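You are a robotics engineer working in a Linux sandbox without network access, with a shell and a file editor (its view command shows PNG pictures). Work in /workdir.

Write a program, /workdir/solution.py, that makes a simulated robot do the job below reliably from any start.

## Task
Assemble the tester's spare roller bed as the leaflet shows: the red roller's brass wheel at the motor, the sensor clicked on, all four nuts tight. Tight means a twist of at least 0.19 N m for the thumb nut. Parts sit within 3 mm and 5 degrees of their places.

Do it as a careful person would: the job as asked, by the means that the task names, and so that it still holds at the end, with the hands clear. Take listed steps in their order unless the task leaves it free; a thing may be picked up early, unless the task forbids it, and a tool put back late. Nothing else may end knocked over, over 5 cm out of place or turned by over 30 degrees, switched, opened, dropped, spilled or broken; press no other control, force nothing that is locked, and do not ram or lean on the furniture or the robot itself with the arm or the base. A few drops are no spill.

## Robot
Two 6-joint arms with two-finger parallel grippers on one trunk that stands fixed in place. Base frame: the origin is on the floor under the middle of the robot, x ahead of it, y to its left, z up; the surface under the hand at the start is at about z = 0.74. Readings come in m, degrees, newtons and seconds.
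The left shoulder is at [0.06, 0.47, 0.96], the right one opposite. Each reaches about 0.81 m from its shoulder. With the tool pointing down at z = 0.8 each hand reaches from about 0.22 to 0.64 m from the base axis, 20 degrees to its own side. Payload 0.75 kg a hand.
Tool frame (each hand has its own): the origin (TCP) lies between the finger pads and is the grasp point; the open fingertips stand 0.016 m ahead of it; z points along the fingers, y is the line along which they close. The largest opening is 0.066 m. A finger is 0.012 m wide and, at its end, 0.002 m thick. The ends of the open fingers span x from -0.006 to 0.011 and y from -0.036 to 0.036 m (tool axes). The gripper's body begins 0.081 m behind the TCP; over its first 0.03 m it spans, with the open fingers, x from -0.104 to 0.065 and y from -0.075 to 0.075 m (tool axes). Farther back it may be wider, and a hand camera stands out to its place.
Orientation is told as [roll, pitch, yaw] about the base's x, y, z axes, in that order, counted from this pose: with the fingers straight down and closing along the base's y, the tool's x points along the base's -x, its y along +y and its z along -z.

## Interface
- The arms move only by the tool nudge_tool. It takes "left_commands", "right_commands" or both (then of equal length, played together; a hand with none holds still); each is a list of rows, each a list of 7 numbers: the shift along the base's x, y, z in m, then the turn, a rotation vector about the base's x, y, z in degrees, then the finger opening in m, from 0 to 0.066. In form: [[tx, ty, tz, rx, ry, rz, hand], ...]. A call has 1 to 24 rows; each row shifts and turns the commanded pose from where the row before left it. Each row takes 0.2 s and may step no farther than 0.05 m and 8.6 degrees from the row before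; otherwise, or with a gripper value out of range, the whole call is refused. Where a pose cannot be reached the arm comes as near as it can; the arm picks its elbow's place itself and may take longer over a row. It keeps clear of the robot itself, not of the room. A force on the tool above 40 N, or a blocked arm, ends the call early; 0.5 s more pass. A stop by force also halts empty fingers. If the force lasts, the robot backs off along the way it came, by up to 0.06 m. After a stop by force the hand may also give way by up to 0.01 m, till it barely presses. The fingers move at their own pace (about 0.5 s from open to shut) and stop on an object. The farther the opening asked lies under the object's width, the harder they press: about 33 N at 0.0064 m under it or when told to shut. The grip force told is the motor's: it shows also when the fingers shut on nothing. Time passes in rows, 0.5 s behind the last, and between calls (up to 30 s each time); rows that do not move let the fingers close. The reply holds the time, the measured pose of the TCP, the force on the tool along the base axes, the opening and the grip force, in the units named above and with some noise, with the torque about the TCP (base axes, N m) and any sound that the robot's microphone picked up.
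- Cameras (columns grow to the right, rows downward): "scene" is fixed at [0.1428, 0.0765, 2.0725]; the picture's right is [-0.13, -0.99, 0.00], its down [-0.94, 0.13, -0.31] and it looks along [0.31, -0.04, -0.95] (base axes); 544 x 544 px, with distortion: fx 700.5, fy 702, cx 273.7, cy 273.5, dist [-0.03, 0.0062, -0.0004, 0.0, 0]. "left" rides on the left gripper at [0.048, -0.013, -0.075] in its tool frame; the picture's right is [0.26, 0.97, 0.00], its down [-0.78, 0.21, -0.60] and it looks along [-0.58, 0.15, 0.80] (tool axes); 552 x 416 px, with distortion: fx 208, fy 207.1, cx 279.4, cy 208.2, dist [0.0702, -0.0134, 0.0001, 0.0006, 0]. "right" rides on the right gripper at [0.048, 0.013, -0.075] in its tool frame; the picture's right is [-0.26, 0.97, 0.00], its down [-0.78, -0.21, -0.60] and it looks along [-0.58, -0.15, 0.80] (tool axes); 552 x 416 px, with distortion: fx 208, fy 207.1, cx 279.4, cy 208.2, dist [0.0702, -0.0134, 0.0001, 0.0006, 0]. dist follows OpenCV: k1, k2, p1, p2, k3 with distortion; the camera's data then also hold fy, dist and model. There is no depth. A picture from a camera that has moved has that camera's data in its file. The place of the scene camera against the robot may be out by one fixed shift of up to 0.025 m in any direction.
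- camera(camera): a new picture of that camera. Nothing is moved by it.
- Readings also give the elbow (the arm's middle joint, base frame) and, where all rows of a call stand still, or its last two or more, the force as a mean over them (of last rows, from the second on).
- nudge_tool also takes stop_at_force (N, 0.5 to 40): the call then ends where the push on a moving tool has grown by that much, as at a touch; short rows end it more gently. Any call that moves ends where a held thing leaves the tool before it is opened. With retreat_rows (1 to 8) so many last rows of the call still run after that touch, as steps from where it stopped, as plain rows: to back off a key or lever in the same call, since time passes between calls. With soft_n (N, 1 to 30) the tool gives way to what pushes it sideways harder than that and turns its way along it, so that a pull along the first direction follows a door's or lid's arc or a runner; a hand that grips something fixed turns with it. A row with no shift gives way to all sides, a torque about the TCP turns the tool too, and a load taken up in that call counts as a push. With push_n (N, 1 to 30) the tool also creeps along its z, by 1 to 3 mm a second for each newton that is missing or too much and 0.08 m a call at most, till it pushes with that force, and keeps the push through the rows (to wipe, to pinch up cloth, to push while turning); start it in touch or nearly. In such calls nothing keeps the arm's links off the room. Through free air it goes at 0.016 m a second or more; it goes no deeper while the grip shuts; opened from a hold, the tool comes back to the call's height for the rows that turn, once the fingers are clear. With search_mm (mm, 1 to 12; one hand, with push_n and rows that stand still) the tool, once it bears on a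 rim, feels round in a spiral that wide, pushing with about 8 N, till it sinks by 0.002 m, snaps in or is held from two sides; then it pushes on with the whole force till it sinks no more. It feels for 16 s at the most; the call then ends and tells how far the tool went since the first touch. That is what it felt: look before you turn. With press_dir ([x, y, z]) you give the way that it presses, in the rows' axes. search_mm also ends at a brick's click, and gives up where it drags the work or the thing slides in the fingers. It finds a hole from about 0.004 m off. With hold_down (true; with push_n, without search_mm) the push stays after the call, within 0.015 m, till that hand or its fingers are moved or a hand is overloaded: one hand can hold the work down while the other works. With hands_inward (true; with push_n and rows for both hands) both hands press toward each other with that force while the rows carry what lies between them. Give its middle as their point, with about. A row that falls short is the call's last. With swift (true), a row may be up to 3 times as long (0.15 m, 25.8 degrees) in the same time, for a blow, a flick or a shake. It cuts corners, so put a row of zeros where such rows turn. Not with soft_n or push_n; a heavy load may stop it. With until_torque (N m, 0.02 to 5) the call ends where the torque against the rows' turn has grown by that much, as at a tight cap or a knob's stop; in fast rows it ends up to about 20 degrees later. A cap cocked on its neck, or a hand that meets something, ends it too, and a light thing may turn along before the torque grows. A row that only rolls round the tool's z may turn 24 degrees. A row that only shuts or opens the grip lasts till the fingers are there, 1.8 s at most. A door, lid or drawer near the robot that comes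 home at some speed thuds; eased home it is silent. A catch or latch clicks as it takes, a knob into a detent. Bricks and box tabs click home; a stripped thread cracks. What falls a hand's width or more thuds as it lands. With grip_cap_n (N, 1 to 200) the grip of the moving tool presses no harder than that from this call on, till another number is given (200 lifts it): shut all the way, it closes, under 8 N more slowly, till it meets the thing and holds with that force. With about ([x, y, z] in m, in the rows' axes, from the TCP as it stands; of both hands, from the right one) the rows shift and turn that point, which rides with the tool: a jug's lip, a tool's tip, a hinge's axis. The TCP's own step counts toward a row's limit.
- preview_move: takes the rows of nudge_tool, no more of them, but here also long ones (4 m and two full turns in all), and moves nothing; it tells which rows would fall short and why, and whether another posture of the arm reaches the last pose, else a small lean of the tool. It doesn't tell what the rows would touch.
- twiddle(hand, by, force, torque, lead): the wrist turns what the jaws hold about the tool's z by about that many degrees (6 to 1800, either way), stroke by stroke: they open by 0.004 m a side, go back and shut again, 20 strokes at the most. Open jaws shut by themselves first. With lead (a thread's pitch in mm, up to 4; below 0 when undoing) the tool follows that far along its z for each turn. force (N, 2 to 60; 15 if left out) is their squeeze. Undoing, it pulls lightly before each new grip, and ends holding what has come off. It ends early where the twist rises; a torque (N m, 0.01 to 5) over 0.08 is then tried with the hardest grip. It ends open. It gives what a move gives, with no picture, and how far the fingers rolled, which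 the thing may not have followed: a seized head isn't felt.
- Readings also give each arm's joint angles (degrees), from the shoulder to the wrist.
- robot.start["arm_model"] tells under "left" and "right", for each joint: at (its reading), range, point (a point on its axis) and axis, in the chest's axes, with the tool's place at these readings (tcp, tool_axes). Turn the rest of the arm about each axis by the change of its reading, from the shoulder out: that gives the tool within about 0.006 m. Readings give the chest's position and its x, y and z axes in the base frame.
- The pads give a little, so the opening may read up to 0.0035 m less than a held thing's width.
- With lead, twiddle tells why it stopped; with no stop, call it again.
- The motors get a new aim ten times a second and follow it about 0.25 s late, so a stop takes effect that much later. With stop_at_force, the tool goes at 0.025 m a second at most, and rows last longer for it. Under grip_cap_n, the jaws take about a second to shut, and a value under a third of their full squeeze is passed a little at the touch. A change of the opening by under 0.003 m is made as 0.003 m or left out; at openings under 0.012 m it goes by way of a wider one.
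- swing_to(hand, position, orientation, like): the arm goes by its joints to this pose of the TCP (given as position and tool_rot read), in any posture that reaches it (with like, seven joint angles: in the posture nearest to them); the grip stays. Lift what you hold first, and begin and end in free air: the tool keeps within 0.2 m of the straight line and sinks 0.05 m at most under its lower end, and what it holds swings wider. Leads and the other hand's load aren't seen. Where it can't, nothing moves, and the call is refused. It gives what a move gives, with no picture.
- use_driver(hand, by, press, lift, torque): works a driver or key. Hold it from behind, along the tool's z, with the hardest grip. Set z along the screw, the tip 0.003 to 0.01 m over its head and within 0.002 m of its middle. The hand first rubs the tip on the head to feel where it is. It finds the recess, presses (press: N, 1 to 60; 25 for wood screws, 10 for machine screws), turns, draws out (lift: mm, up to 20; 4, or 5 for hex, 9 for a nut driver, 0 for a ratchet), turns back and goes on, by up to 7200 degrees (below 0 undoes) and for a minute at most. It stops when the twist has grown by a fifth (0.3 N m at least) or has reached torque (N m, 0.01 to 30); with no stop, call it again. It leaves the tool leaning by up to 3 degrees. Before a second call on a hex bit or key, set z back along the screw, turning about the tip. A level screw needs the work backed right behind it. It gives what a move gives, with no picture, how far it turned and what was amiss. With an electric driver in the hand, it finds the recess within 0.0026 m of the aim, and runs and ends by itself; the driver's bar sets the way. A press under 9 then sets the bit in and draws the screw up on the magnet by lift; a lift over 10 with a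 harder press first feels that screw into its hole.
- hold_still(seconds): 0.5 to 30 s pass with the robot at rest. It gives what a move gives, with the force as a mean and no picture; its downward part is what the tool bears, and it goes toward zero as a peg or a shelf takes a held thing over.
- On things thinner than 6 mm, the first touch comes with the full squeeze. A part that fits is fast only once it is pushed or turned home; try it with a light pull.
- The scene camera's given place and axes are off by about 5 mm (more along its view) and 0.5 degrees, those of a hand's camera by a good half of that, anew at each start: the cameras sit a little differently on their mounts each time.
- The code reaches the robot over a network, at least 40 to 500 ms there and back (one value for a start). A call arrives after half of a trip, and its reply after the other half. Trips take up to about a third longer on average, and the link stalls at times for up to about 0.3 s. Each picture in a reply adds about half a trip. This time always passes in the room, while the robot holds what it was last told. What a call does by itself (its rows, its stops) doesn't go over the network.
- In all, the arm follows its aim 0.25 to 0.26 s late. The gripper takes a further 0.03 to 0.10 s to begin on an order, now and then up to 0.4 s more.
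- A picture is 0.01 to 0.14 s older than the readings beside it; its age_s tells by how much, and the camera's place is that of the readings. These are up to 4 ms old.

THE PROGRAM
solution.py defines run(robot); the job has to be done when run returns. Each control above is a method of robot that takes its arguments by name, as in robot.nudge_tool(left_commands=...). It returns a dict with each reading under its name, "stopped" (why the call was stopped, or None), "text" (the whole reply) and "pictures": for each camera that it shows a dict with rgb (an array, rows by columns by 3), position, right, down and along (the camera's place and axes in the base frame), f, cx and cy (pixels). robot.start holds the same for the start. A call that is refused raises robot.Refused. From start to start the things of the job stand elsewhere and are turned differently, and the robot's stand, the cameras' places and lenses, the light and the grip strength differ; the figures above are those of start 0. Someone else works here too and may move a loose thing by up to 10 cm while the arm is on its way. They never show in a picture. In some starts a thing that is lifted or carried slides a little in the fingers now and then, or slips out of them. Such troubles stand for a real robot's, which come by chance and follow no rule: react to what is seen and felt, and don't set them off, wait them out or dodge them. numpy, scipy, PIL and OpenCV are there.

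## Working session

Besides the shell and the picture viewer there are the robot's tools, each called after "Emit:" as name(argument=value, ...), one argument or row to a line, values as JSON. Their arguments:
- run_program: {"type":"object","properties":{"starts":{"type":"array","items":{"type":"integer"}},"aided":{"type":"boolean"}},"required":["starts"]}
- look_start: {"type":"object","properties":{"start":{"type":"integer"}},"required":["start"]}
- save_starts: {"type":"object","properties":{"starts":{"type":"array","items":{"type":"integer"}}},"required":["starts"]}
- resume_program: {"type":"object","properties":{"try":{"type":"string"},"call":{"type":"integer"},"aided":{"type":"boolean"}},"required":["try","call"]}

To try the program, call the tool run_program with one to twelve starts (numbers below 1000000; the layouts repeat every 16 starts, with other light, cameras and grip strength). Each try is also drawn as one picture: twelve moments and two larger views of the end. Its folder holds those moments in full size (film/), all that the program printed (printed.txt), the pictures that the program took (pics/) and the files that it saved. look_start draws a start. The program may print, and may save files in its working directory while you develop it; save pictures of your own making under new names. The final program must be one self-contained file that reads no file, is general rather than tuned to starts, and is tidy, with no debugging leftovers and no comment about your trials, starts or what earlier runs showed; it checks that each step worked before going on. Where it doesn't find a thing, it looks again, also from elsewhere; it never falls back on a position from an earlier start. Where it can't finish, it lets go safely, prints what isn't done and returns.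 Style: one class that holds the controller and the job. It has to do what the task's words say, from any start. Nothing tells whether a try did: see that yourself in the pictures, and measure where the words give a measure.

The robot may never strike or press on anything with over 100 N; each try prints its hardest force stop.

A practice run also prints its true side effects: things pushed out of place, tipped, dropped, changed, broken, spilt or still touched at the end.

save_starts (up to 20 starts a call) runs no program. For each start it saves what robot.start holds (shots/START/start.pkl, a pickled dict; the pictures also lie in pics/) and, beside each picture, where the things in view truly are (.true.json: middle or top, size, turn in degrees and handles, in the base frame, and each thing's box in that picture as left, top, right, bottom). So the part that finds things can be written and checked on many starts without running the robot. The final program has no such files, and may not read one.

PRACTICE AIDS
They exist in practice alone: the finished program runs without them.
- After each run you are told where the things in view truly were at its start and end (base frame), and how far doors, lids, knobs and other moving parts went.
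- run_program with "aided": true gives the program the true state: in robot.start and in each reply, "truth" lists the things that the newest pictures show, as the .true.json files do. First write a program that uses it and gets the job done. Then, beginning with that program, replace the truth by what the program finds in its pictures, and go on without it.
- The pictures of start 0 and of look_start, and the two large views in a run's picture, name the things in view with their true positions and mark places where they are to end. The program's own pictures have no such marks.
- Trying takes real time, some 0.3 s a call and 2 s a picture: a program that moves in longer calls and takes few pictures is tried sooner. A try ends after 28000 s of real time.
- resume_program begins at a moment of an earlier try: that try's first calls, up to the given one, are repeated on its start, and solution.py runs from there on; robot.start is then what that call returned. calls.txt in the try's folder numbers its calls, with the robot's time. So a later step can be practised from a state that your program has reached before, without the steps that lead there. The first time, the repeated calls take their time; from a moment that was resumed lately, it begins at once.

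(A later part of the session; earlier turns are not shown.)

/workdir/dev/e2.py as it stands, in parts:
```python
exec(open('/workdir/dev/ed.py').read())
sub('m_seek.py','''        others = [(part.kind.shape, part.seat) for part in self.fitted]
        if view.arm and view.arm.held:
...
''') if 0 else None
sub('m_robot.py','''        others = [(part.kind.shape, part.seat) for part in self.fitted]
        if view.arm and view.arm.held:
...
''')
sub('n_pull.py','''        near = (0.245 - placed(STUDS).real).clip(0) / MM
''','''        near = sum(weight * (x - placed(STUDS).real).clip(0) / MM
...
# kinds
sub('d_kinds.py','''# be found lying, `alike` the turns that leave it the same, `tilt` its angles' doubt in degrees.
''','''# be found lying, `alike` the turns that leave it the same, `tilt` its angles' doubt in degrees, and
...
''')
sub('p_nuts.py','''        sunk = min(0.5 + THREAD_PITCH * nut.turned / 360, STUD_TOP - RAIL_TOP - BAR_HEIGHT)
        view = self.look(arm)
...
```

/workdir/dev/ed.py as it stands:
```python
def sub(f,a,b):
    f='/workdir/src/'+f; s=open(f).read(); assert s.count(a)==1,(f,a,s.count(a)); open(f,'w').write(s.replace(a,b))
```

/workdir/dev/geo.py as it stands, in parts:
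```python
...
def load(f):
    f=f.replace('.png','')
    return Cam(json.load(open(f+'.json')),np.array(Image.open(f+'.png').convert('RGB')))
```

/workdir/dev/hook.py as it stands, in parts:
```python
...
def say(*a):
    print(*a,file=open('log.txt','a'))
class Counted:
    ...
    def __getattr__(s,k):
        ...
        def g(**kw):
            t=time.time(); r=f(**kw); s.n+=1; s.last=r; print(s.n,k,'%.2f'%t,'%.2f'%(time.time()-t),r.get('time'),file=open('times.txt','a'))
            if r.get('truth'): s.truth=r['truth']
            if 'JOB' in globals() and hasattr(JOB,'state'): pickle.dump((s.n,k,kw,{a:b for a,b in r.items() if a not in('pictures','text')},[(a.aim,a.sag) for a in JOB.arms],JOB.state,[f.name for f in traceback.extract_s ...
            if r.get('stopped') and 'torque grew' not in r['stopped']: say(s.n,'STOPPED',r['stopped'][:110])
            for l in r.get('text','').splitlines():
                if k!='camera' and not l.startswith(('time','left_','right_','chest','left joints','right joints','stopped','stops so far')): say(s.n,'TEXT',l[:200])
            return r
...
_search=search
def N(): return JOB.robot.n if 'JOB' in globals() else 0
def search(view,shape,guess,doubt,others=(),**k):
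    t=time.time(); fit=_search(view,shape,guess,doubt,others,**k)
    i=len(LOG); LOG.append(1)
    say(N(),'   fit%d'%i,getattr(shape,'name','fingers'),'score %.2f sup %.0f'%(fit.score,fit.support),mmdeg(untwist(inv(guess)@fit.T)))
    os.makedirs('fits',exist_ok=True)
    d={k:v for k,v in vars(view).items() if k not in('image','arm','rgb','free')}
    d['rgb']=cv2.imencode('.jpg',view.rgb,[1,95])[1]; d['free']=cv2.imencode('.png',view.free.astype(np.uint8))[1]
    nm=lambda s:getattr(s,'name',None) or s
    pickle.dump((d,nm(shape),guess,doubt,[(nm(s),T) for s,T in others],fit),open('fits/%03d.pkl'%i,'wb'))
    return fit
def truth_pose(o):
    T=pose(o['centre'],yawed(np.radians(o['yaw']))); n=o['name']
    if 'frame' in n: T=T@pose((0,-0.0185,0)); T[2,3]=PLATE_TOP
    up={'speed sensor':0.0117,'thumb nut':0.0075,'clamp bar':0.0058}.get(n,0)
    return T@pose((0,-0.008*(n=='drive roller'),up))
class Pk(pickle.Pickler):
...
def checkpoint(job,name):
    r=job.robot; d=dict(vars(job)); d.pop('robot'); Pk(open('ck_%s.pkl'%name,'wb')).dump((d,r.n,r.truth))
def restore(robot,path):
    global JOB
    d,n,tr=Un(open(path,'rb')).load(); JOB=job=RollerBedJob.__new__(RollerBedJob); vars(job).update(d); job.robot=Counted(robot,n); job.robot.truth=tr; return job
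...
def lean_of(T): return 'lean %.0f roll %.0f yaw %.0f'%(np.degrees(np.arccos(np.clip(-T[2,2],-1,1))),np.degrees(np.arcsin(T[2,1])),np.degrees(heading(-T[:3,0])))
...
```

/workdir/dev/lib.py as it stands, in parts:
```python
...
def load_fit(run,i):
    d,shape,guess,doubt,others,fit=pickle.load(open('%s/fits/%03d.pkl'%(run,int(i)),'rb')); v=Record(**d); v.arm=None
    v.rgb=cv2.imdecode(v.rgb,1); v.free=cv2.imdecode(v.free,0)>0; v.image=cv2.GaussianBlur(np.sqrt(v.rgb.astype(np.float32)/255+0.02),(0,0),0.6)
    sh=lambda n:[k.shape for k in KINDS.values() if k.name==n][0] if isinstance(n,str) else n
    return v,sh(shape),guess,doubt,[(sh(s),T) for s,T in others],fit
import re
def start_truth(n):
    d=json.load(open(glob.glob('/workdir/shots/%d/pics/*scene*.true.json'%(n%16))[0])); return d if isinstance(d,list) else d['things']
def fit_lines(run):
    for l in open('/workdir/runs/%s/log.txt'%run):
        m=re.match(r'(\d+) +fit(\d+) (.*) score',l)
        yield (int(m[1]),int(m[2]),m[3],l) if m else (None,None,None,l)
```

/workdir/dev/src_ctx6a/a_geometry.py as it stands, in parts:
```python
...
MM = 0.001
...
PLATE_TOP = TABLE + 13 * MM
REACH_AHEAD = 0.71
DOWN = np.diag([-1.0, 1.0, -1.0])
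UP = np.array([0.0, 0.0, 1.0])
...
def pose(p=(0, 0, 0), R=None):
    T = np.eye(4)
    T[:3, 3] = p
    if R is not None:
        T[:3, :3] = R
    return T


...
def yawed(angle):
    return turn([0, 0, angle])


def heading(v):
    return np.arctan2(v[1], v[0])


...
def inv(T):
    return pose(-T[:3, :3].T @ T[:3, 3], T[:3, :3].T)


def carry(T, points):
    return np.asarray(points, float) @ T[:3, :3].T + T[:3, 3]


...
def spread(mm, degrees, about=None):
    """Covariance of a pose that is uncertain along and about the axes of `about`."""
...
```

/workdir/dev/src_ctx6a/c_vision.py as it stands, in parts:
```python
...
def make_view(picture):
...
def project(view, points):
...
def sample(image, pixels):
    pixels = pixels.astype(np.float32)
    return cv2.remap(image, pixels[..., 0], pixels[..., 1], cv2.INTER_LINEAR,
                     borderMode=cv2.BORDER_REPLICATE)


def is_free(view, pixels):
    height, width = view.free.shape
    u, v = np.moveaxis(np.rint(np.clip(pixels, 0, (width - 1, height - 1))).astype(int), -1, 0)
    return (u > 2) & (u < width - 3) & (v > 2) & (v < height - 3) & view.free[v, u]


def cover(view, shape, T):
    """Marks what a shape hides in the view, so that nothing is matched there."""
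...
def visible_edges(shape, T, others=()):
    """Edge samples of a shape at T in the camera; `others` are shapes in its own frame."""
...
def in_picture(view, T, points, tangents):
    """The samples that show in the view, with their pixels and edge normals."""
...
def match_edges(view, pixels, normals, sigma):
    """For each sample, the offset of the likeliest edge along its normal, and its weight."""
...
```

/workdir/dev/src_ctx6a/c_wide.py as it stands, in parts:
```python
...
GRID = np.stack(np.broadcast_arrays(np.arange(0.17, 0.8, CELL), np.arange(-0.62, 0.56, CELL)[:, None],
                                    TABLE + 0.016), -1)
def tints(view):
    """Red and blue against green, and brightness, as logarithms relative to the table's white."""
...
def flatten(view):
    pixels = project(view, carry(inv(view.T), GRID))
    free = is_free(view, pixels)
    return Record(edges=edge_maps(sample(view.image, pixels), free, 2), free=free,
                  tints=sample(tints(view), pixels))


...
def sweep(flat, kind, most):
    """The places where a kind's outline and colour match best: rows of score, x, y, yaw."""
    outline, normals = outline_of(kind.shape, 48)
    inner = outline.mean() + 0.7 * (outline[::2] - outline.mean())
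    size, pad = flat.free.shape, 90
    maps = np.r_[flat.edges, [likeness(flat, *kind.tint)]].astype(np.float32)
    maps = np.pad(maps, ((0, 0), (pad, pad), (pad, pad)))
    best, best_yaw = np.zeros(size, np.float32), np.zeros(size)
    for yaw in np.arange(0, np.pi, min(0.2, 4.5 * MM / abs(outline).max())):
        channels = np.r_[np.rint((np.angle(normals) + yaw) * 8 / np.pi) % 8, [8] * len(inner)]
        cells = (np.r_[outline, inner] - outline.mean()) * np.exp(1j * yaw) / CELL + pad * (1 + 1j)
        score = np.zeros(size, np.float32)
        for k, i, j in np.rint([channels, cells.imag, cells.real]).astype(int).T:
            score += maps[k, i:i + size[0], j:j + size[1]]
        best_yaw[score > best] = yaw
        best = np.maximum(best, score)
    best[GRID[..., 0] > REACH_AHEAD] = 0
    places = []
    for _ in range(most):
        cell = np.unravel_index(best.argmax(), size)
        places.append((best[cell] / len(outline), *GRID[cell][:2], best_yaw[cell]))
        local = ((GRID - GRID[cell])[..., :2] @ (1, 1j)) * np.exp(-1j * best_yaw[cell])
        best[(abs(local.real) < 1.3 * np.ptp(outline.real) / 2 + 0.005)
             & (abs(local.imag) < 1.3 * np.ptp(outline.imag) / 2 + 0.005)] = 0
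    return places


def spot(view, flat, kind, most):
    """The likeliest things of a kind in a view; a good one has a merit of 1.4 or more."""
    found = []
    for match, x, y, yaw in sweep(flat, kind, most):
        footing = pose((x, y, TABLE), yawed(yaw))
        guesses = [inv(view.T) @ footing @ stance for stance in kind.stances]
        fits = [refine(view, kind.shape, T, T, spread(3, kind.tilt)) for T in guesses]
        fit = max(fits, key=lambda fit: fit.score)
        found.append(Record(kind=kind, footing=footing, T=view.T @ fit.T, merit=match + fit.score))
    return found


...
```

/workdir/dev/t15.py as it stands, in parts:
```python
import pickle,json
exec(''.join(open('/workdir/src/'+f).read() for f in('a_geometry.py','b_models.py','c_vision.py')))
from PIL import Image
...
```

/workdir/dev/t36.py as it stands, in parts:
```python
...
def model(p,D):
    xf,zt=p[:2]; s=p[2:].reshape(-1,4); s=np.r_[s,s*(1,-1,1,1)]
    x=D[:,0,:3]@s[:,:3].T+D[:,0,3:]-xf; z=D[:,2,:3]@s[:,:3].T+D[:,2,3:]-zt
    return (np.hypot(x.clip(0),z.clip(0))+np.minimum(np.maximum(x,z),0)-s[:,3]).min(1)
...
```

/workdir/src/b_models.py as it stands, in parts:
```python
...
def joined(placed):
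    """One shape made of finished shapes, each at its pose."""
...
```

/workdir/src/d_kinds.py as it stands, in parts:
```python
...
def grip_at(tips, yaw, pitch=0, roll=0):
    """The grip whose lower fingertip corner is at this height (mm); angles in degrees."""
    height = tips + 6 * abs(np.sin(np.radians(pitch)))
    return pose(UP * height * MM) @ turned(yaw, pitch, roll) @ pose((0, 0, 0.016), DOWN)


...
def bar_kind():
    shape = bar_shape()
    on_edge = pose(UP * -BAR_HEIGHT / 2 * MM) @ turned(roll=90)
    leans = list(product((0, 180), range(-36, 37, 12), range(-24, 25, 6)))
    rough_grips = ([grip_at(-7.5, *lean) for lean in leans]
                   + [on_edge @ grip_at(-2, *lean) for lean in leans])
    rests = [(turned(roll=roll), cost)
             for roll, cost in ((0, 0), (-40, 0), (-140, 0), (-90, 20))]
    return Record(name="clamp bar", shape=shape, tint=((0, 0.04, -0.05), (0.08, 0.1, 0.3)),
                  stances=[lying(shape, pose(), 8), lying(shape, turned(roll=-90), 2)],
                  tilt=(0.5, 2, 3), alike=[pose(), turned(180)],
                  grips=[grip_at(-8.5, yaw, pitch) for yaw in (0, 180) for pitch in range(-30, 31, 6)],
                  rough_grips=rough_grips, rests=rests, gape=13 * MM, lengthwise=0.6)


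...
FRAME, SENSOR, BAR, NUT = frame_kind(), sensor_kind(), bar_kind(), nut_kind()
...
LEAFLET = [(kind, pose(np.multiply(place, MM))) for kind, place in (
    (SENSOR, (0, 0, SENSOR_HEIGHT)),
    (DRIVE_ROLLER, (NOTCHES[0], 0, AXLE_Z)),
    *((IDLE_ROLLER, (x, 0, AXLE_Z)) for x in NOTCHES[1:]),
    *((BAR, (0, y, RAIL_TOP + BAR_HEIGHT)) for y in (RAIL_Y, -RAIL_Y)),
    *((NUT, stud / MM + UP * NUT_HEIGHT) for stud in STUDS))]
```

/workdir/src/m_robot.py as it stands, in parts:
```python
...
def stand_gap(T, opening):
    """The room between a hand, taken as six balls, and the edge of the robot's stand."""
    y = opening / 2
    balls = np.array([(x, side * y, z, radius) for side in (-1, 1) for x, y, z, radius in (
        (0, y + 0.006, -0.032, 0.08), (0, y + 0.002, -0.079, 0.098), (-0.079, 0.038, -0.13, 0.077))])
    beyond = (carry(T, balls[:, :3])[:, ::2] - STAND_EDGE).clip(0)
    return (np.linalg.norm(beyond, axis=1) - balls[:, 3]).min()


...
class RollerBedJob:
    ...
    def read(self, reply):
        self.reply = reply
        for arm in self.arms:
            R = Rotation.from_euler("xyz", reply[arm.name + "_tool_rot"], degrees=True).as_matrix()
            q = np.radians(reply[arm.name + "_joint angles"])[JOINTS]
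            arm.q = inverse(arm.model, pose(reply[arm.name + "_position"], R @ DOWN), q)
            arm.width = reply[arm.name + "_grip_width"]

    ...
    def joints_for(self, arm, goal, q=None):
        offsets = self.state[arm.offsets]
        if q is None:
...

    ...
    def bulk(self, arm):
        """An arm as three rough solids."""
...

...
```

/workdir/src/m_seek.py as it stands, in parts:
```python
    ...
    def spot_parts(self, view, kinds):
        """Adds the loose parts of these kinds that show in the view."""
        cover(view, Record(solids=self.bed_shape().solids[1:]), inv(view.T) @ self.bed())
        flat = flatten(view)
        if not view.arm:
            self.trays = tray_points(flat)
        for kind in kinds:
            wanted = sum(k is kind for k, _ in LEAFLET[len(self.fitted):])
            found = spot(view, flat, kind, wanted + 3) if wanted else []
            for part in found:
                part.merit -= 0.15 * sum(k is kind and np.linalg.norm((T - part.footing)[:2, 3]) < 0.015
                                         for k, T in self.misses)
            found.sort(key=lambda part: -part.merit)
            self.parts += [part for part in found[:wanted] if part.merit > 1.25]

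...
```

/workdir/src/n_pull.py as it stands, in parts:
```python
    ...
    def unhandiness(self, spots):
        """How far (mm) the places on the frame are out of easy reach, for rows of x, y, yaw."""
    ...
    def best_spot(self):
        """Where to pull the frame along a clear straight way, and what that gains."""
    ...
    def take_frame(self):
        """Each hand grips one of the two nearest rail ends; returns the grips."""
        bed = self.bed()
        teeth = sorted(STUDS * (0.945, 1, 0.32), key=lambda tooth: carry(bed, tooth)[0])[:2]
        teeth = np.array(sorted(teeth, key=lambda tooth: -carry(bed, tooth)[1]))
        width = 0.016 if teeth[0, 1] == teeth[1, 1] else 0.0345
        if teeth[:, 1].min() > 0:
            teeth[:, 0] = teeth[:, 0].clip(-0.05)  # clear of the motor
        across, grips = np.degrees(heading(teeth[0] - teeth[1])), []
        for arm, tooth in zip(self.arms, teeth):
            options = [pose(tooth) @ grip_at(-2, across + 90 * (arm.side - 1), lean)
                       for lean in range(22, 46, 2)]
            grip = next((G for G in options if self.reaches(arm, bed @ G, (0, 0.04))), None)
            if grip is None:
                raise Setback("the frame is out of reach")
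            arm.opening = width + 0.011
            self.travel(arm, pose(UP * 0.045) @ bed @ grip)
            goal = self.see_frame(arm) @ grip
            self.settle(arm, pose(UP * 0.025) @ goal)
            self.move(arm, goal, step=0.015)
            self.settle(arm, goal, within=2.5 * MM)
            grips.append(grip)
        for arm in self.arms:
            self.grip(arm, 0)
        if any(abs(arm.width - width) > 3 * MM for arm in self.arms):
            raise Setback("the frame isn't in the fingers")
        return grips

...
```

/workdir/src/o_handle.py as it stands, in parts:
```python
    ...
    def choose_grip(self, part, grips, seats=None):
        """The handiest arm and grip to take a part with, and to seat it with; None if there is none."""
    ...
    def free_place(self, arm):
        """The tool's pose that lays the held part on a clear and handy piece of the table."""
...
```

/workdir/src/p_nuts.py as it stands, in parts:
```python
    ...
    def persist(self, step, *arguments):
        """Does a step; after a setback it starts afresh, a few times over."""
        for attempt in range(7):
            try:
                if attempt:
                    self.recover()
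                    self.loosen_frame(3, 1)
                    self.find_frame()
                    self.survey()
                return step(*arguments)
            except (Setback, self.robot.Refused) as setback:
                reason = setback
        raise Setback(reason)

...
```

View /workdir/pics/a.png

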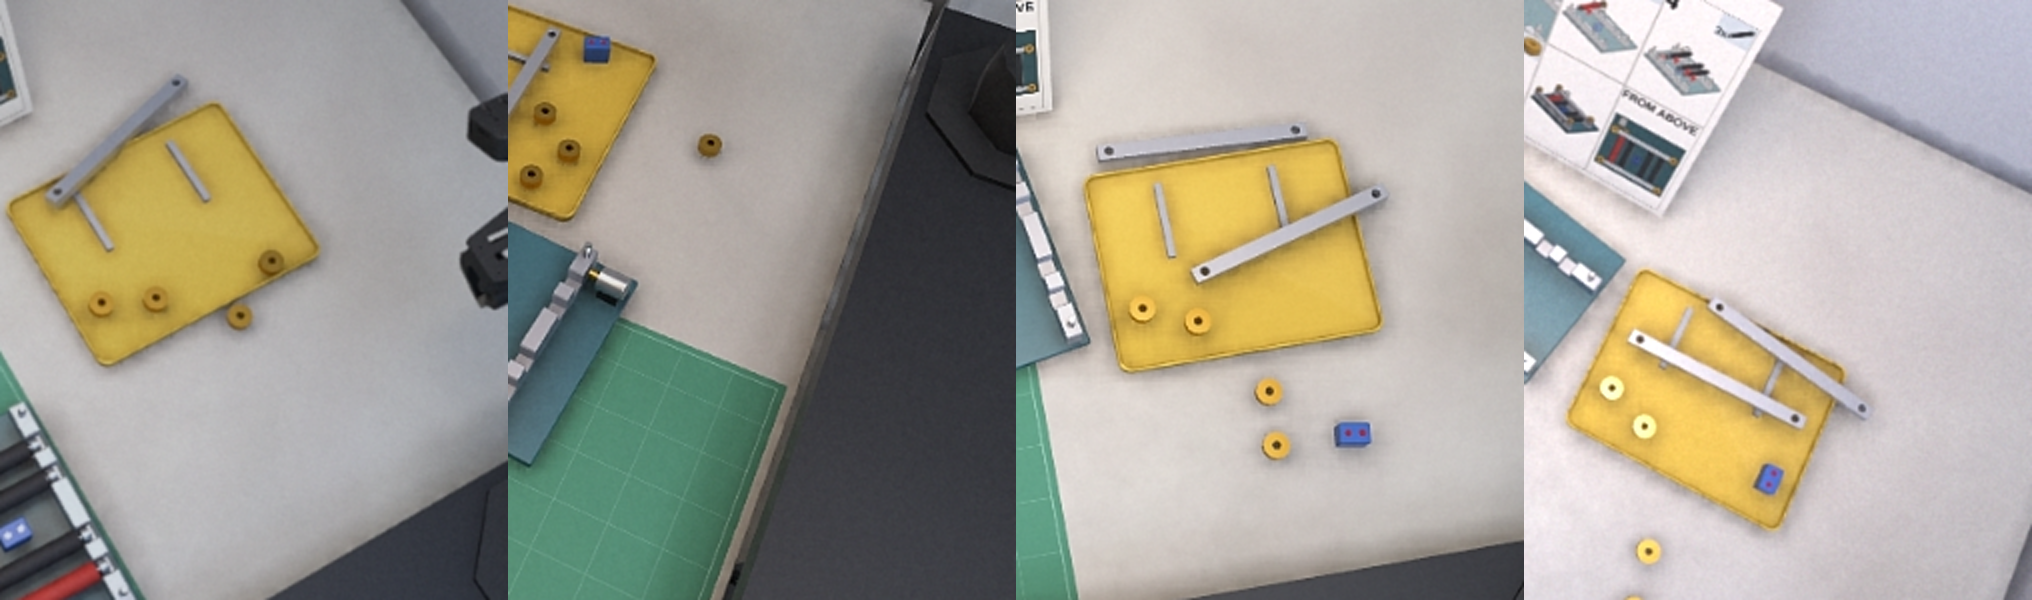

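```bash
cd /workdir && cat > dev/t41.py <<'E'
exec(open('/workdir/dev/hook.py').read())
os.chdir('/tmp')
# cache: flattened scene views with the true bars
class R: start={}; Refused=Exception
data=[]
for n in range(56):
    st=pickle.load(open('/workdir/shots/%d/start.pkl'%n,'rb')); R.start=st; j=RollerBedJob(R); v=make_view(st['pictures']['scene']); v.arm=None
    for a in j.arms: cover(v,j.bulk(a),inv(v.T))
    data.append(('s%d'%n,v,n%16))
for n in (0,1,3,4,5,7,9,10,12,13,14,15):
    for call,i,name,l in fit_lines('034_start%d'%n):
        if 'fit_part' in l: break
        if name=='frame':
            v=load_fit('/workdir/runs/034_start%d'%n,i)[0]
            if v.rgb.shape[0]==544: last=v
    data.append(('r%d'%n,last,n))
pickle.dump(data,open('/workdir/dev/scenes.pkl','wb'))
E
python3 dev/t41.py; cat > dev/t42.py <<'E'
exec(open('/workdir/dev/lib.py').read())
data=pickle.load(open('/workdir/dev/scenes.pkl','rb'))
if len(sys.argv)>1: exec(open(sys.argv[1]).read())
T_=[];F_=[];tn=[]
for tag,v,lay in data:
    tr=start_truth(lay); bars=[o for o in tr if o['name']=='clamp bar']; flat=flatten(v)
    found=spot(v,flat,BAR,5); used=set()
    for b in bars:
        c=np.array(b['centre']); ax=yawed(np.radians(b['yaw']))[:,0]
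        vis=is_free(v,project(v,carry(inv(v.T),c+np.outer(np.linspace(-.11,.11,20),ax)))).mean()
        m=[k for k,p in enumerate(found) if np.linalg.norm(np.cross(p.T[:3,3]-c,ax)[2])<0.028 and np.linalg.norm((p.T[:3,3]-c)[:2])<0.15 and abs(p.T[:3,0]@ax)>0.98]
        used|=set(m); m=[k for k in m if np.linalg.norm((found[k].T[:3,3]-c)[:2])<0.035]
        if vis>0.9:
            T_.append((max([found[k].merit for k in m],default=0),tag))
            if m: p=found[m[0]]; tn.append(np.median(sample(tints(v),project(v,carry(inv(v.T)@p.T,np.outer(np.linspace(-.08,.08,9),(1,0,0))))[None])[0],0))
    F_+=[(p.merit,tag,int(p.T[0,3]*1e3),int(p.T[1,3]*1e3)) for k,p in enumerate(found) if k not in used]
print(len(T_),'true low:',*['%.2f %s'%t for t in sorted(T_)[:14]],'| median %.2f'%np.median([t[0] for t in T_]))
print('false high:',*['%.2f %s(%d %d)'%t for t in sorted(F_)[::-1][:16]])
print(np.percentile(tn,[0,10,50,90,100],axis=0).T)
E
time python3 dev/t42.py
```

```text
96 true low: 0.00 r4 0.00 s1 0.00 s25 0.00 s25 0.00 s31 0.00 s55 1.16 s51 1.17 s29 1.18 s39 1.19 s10 1.20 s45 1.20 r12 1.21 r10 1.23 r14 | median 1.52
false high: 1.77 r12(351 40) 1.71 s12(537 68) 1.70 s25(549 -378) 1.68 s36(570 41) 1.68 r14(351 25) 1.68 s1(508 -58) 1.67 r10(354 24) 1.67 r7(371 29) 1.67 r7(247 29) 1.67 r3(249 2) 1.64 s21(423 -33) 1.64 r13(247 9) 1.63 r15(250 -5) 1.62 r1(373 -77) 1.61 r13(371 10) 1.60 r0(250 25)
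[[-0.04 -0.03 -0.01  0.    0.1 ]
 [-0.27  0.03  0.06  0.08  0.09]
 [-0.86 -0.19 -0.06  0.08  0.14]]
real	0m53.711s
user	0m53.527s
sys	0m0.624s
```

```bash
cd /workdir && cat > dev/t41.py <<'E'
exec(open('/workdir/dev/hook.py').read())
os.chdir('/tmp')
class R: start={}; Refused=Exception
data=[]
for n in range(56):
    st=pickle.load(open('/workdir/shots/%d/start.pkl'%n,'rb')); R.start=st; j=RollerBedJob(R); v=make_view(st['pictures']['scene']); v.arm=None
    for a in j.arms: cover(v,j.bulk(a),inv(v.T))
    F=[truth_pose(o) for o in start_truth(n) if 'frame' in o['name']][0]
    f=_search(v,FRAME.shape,inv(v.T)@F,spread((15,15,10),(.3,.3,.5)))
    if f.score<0.45: continue
    v.T=pose((F@inv(f.T))[:3,3]+((F@inv(f.T))[:3,:3]-v.T[:3,:3])@f.T[:3,3],v.T[:3,:3]); cover(v,Record(solids=FRAME.shape.solids[1:]),f.T)
    data.append(('s%d'%n,v,n%16))
for n in (0,1,3,4,5,7,9,10,12,13,14,15):
    for call,i,name,l in fit_lines('034_start%d'%n):
        if 'fit_part' in l: break
        if name=='frame':
            x=load_fit('/workdir/runs/034_start%d'%n,i)
            if x[0].rgb.shape[0]==544: v,f=x[0],x[5]
    cover(v,Record(solids=FRAME.shape.solids[1:]),f.T); data.append(('r%d'%n,v,n))
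pickle.dump(data,open('/workdir/dev/scenes.pkl','wb')); print(len(data))
E
python3 dev/t41.py; python3 dev/t42.py > /tmp/o0 & cat > /tmp/v1.py <<'E'
BAR.tint=((-0.01,0.06,-0.08),(0.08,0.1,0.4))
_spot=spot
def spot(view,flat,kind,most):
    found=_spot(view,flat,kind,most)
    for p in found:
        T=inv(view.T)@p.T; s=[]
        for d in (-1,1):
            pts,tg=visible_edges(kind.shape,T); pts=pts+(d*0.05,0,0); k=(abs(pts[:,0])>0.118)&(abs(tg[:,0])>0.9)
            _,px,nr=in_picture(view,T,pts[k],tg[k]); s.append(match_edges(view,px,nr,0.7)[1].mean() if len(px)>3 else 0.3)
        p.merit+=0.1-0.5*max(s)
    return found
E
python3 dev/t42.py /tmp/v1.py; wait; cat /tmp/o0
```

```text
67
95 true low: 1.18 s39 1.22 s55 1.27 s29 1.27 s31 1.27 s26 1.28 s42 1.28 r7 1.29 r10 1.29 r12 1.30 s10 1.30 r14 1.31 r4 1.33 s7 1.33 s26 | median 1.56
false high: 1.27 s12(291 -20) 1.26 s11(290 -67) 1.22 s13(276 -69) 1.21 s43(288 -67) 1.19 s34(183 -133) 1.18 r1(340 -138) 1.16 s48(293 -20) 1.12 s51(299 -61) 1.12 s6(288 -19) 1.09 s40(292 -70) 1.09 s0(293 -18) 1.08 s50(187 -119) 1.08 r10(292 -115) 1.06 s5(706 -210) 1.05 s24(525 -416) 1.05 s11(180 -177)
[[-0.04 -0.03 -0.01  0.    0.1 ]
 [-0.27  0.03  0.06  0.08  0.09]
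 [-0.78 -0.2  -0.06  0.08  0.14]]
95 true low: 1.16 s29 1.19 s26 1.20 s55 1.20 s10 1.20 r12 1.21 r10 1.22 r4 1.23 s39 1.24 r14 1.24 s51 1.24 r13 1.24 s45 1.26 s42 1.28 s35 | median 1.54
false high: 1.36 s12(291 -20) 1.35 r10(183 -225) 1.34 s48(293 -20) 1.32 s0(293 -18) 1.31 s50(187 -119) 1.31 s34(183 -133) 1.30 s10(179 -224) 1.29 s11(180 -174) 1.29 r10(182 -383) 1.29 r0(184 -206) 1.28 s22(184 -123) 1.27 s0(182 -128) 1.26 s42(181 -149) 1.26 s10(178 -381) 1.25 s36(287 -19) 1.22 r1(343 -137)
[[-0.04 -0.03 -0.01  0.    0.09]
 [-0.27  0.03  0.06  0.08  0.09]
 [-0.85 -0.2  -0.06  0.08  0.14]]
```

```bash
cd /workdir && cat > dev/e3.py <<'E'
exec(open('/workdir/dev/ed.py').read())
sub('c_wide.py','''    best[GRID[..., 0] > REACH_AHEAD] = 0
''','''    best[(GRID[..., 0] < REACH_AHEAD[0]) | (GRID[..., 0] > REACH_AHEAD[1])] = 0
''')
sub('a_geometry.py','REACH_AHEAD = 0.71','REACH_AHEAD = 0.2, 0.71')
sub('c_wide.py','''def spot(view, flat, kind, most):
    """The likeliest things of a kind in a view; a good one has a merit of 1.4 or more."""
''','''def runs_on(view, shape, T):
    """How clearly a shape's long edges go on past one of its ends, as a mat's or a table's do."""
    points, tangents = visible_edges(shape, T)
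    scores = []
    for side in (-1, 1):
        end = (abs(tangents[:, 0]) > 0.9) & (side * points[:, 0] > 0.068)
        _, pixels, normals = in_picture(view, T, points[end] + (side * 0.05, 0, 0), tangents[end])
        scores.append(match_edges(view, pixels, normals, 0.7)[1].mean() if len(pixels) else 0.3)
    return max(scores)


def spot(view, flat, kind, most):
    """The likeliest things of a kind in a view; a good one has a merit of 1.4 or more."""
''')
sub('c_wide.py','''        found.append(Record(kind=kind, footing=footing, T=view.T @ fit.T, merit=match + fit.score))
''','''        merit = match + fit.score + (0.1 - runs_on(view, kind.shape, fit.T) / 2 if kind is BAR else 0)
        found.append(Record(kind=kind, footing=footing, T=view.T @ fit.T, merit=merit))
''')
sub('d_kinds.py','tint=((0, 0.04, -0.05), (0.08, 0.1, 0.3))','tint=((-0.01, 0.06, -0.08), (0.08, 0.1, 0.4))')
sub('m_seek.py','part.merit -= 0.15 * sum(','part.merit -= 0.2 * sum(')
sub('m_seek.py','if part.merit > 1.25]','if part.merit > 1.15]')
sub('p_nuts.py','for attempt in range(7):','for attempt in range(9):')
sub('n_pull.py','''            options = [pose(tooth) @ grip_at(-2, across + 90 * (arm.side - 1), lean)
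                       for lean in range(22, 46, 2)]
''','''            options = [pose(tooth) @ grip_at(-2, across + 90 * (arm.side - 1), lean, roll)
                       for roll in (0, -6, 6, -12, 12) for lean in range(22, 46, 2)]
''')
sub('n_pull.py','abs(arm.width - width) > 3 * MM','abs(arm.width - width) > 4 * MM')
E
python3 dev/e3.py
python3 - <<'E'
s=open('/workdir/dev/hook.py').read()
s=s.replace("    nm=lambda s:getattr(s,'name',None) or s\n","    nm=lambda s:getattr(s,'name',None) or s\n    if hasattr(shape,'placed'): shape=Record(placed=[(a.name,T.copy()) for a,T in shape.placed])\n")
s=s.replace("getattr(shape,'name','fingers')","getattr(shape,'name','frame' if hasattr(shape,'placed') else 'fingers')")
s=s.replace("def N(): return","_joined=joined\ndef joined(placed):\n    r=_joined(placed); r.placed=placed; return r\ndef N(): return")
s=s.replace("'robot'); Pk(","'robot'); Pk(")
s=s.replace("if r.get('stopped') and 'torque grew' not in r['stopped']: say(s.n,'STOPPED',r['stopped'][:110])","if r.get('stopped') and 'torque grew' not in r['stopped']: say(s.n,'STOPPED',r['stopped'][:110],[f.name for f in traceback.extract_stack() if f.filename=='all.py'][-4:])")
s=s.replace("            t=time.time(); r=f(**kw);","            t=time.time()\n            try: r=f(**kw)\n            except s.Refused as e: say(s.n,'REFUSED',k,str(e)[:200]); raise\n           ")
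open('/workdir/dev/hook.py','w').write(s)
s=open('/workdir/dev/lib.py').read()
s=s.replace("    return v,sh(shape),guess","    if hasattr(shape,'placed'): shape=joined([(sh(n),T) for n,T in shape.placed])\n    return v,sh(shape),guess")
open('/workdir/dev/lib.py','w').write(s)
E
sed -n 8,16p dev/hook.py | cut -c1-160
cat > dev/t43.py <<'E'
exec(open('/workdir/dev/hook.py').read())
os.chdir('/tmp')
class R: start=pickle.load(open('/workdir/shots/0/start.pkl','rb')); Refused=Exception
def fresh(ck):
    j=restore(R,ck)
    for a in j.arms: a.model.limits=np.radians(np.add(R.start['arm_model'][a.name]['range'],(1.5,-1.5)))[JOINTS].T
    return j
for n in (0,1,3,4,5,7,9,10,12,13,14,15):
    cks=sorted(glob.glob('/workdir/runs/034_start%d/ck_*.pkl'%n),key=lambda s:int(s.split('_')[-1][:-4]))
    j=fresh(cks[0]); spot_=j.best_spot()[0]; j.state[BED]=spot_; print(n,spot_*(1e3,1e3,57.3),'%.1f'%j.unhandiness(spot_[None])[0])
    for p in j.parts:
        if p.kind is BAR:
            for y in (61,-61):
                seat=[s for k,s in LEAFLET if k is BAR and s[1,3]*y>0][0]; seats=[seat@T for T in BAR.alike]
                c=j.choose_grip(p,BAR.grips,seats); d=c or j.choose_grip(p,BAR.rough_grips)
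                if c: continue
                if not d: print('   none',p.T[:3,3]); break
                a,g=d; p.in_hand=inv(g); a.held=p; a.width=0.015
                try: G=j.free_place(a); Q=G@p.in_hand
                except Setback as e: print(e); break
                P=Record(kind=BAR,T=pose(Q[:3,3]*(1,1,0)+UP*0.7516,yawed(heading(Q[:3,0])))); c=j.choose_grip(P,BAR.grips,seats)
                print('   ',p.T[:3,3]*1e3,lean_of(p.T@g),'->',G[:3,3]*1e3,lean_of(G),np.degrees(j.joints_for(a,G)).round(),'again',bool(c)); a.held=None
                break
E
python3 dev/t43.py
```

```text
    def __getattr__(s,k):
        f=getattr(s._r,k)
        def g(**kw):
            t=time.time()
            try: r=f(**kw)
            except s.Refused as e: say(s.n,'REFUSED',k,str(e)[:200]); raise
            s.n+=1; s.last=r; print(s.n,k,'%.2f'%t,'%.2f'%(time.time()-t),r.get('time'),file=open('times.txt','a'))
            if r.get('truth'): s.truth=r['truth']
            if 'JOB' in globals() and hasattr(JOB,'state'): pickle.dump((s.n,k,kw,{a:b for a,b in r.items() if a not in('pictures','text')},[(a.aim,a.sag) for a
0 [325.    25.   -90.01] 9.0Traceback (most recent call last):
  File "/workdir/dev/t43.py", line 15, in <module>
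    c=j.choose_grip(p,BAR.grips,seats); d=c or j.choose_grip(p,BAR.rough_grips)
  File "all.py", line 1181, in choose_grip
    options.append((self.awkwardness(arm, goal, (0, 0.03)) + 15 * goal[2, 1] ** 2, arm, grip))
                    ~~~~~~~~~~~~~~~~^^^^^^^^^^^^^^^^^^^^^^
  File "all.py", line 742, in awkwardness
    if not self.reaches(arm, goal, rises):
           ~~~~~~~~~~~~^^^^^^^^^^^^^^^^^^
  File "all.py", line 739, in reaches
    return in_range and stand_gap(forward(arm.model, q)[0], 0.04) > 4 * MM
                        ~~~~~~~~~^^^^^^^^^^^^^^^^^^^^^^^^^^^^^^^^
  File "all.py", line 671, in stand_gap
    (0, y + 0.006, -0.032, 0.08), (0, y + 0.002, -0.079, 0.098), (-0.079, 0.038, -0.13, 0.077))])
        ^
UnboundLocalError: cannot access local variable 'y' where it is not associated with a value
```

```bash
cd /workdir && python3 - <<'E'
exec(open('/workdir/dev/ed.py').read())
sub('m_robot.py','''    y = opening / 2
    balls = np.array([(x, side * y, z, radius) for side in (-1, 1) for x, y, z, radius in (
        (0, y + 0.006, -0.032, 0.08), (0, y + 0.002, -0.079, 0.098), (-0.079, 0.038, -0.13, 0.077))])
''','''    balls = np.array([(0, opening / 2 + 0.006, -0.032, 0.08), (0, opening / 2 + 0.002, -0.079, 0.098),
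                      (-0.079, 0.038, -0.13, 0.077)])
    balls = np.r_[balls, balls * (1, -1, 1, 1)]
''')
E
python3 dev/t43.py
```

```text
0 [325.    25.   -90.01] 9.0
    [ 663.9  -216.69  759.9 ] lean 21 roll -21 yaw 108 -> [ 460.   -418.33  760.01] lean 6 roll -6 yaw -0 [ 11.  31. 108. -11.  42.  14.] again True
1 [ 360.     -5.   -180.01] 13.9
3 [330.     0.   -90.01] 3.5
4 [360.  -5.  -0.] 13.9
5 [360.    -5.   180.01] 13.9
7 [325.    25.   -90.01] 9.0
9 [330.   -80.   -90.01] 12.0
    [ 657.53 -366.38  749.95] lean 14 roll -6 yaw 90 -> [ 285.33 -336.67  762.73] lean 40 roll -38 yaw -83 [ 25.  36. 110.   9.  77. 109.] again True
10 [345. -20.  -0.] 16.6
   none [ 0.18 -0.22  0.75]
12 [360.  -5.  -0.] 13.8
    [ 622.86 -222.01  750.17] lean 14 roll -7 yaw 90 -> [ 383.33 -425.33  762.73] lean 40 roll -38 yaw -173 [-11.  34. 115.  36.  60. 137.] again True
13 [330.     0.   -90.01] 3.5
    [ 419.98 -439.87  749.39] lean 9 roll 9 yaw -3 -> [ 286.02 -210.43  761.54] lean 38 roll -38 yaw -150 [ 28.  30. 126.  59.  46. 127.] again True
    [283.46 400.23 749.99] lean 2 roll 2 yaw 0 -> [292.05 280.   761.54] lean 38 roll 38 yaw 90 [ 28.  37. 107.  19.  71. 105.] again True
14 [355. -10.   0.] 14.7
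    [ 608.44 -377.31  750.17] lean 13 roll 3 yaw 77 -> [ 280.55 -255.84  763.17] lean 28 roll -26 yaw -55 [ 47.  34. 109.  -7.  68. 111.] again True
15 [330.     0.    90.01] 3.5
    [ 674.48 -217.37  749.04] lean 29 roll -16 yaw 96 -> [ 319.1  -305.43  763.33] lean 44 roll 38 yaw -165 [  47.   39.  107.  -23.   75. -138.] again True
```

```bash
cd /workdir && echo "exec(open('/workdir/dev/hook.py').read())" > solution.py
```

```text
(no output)
```

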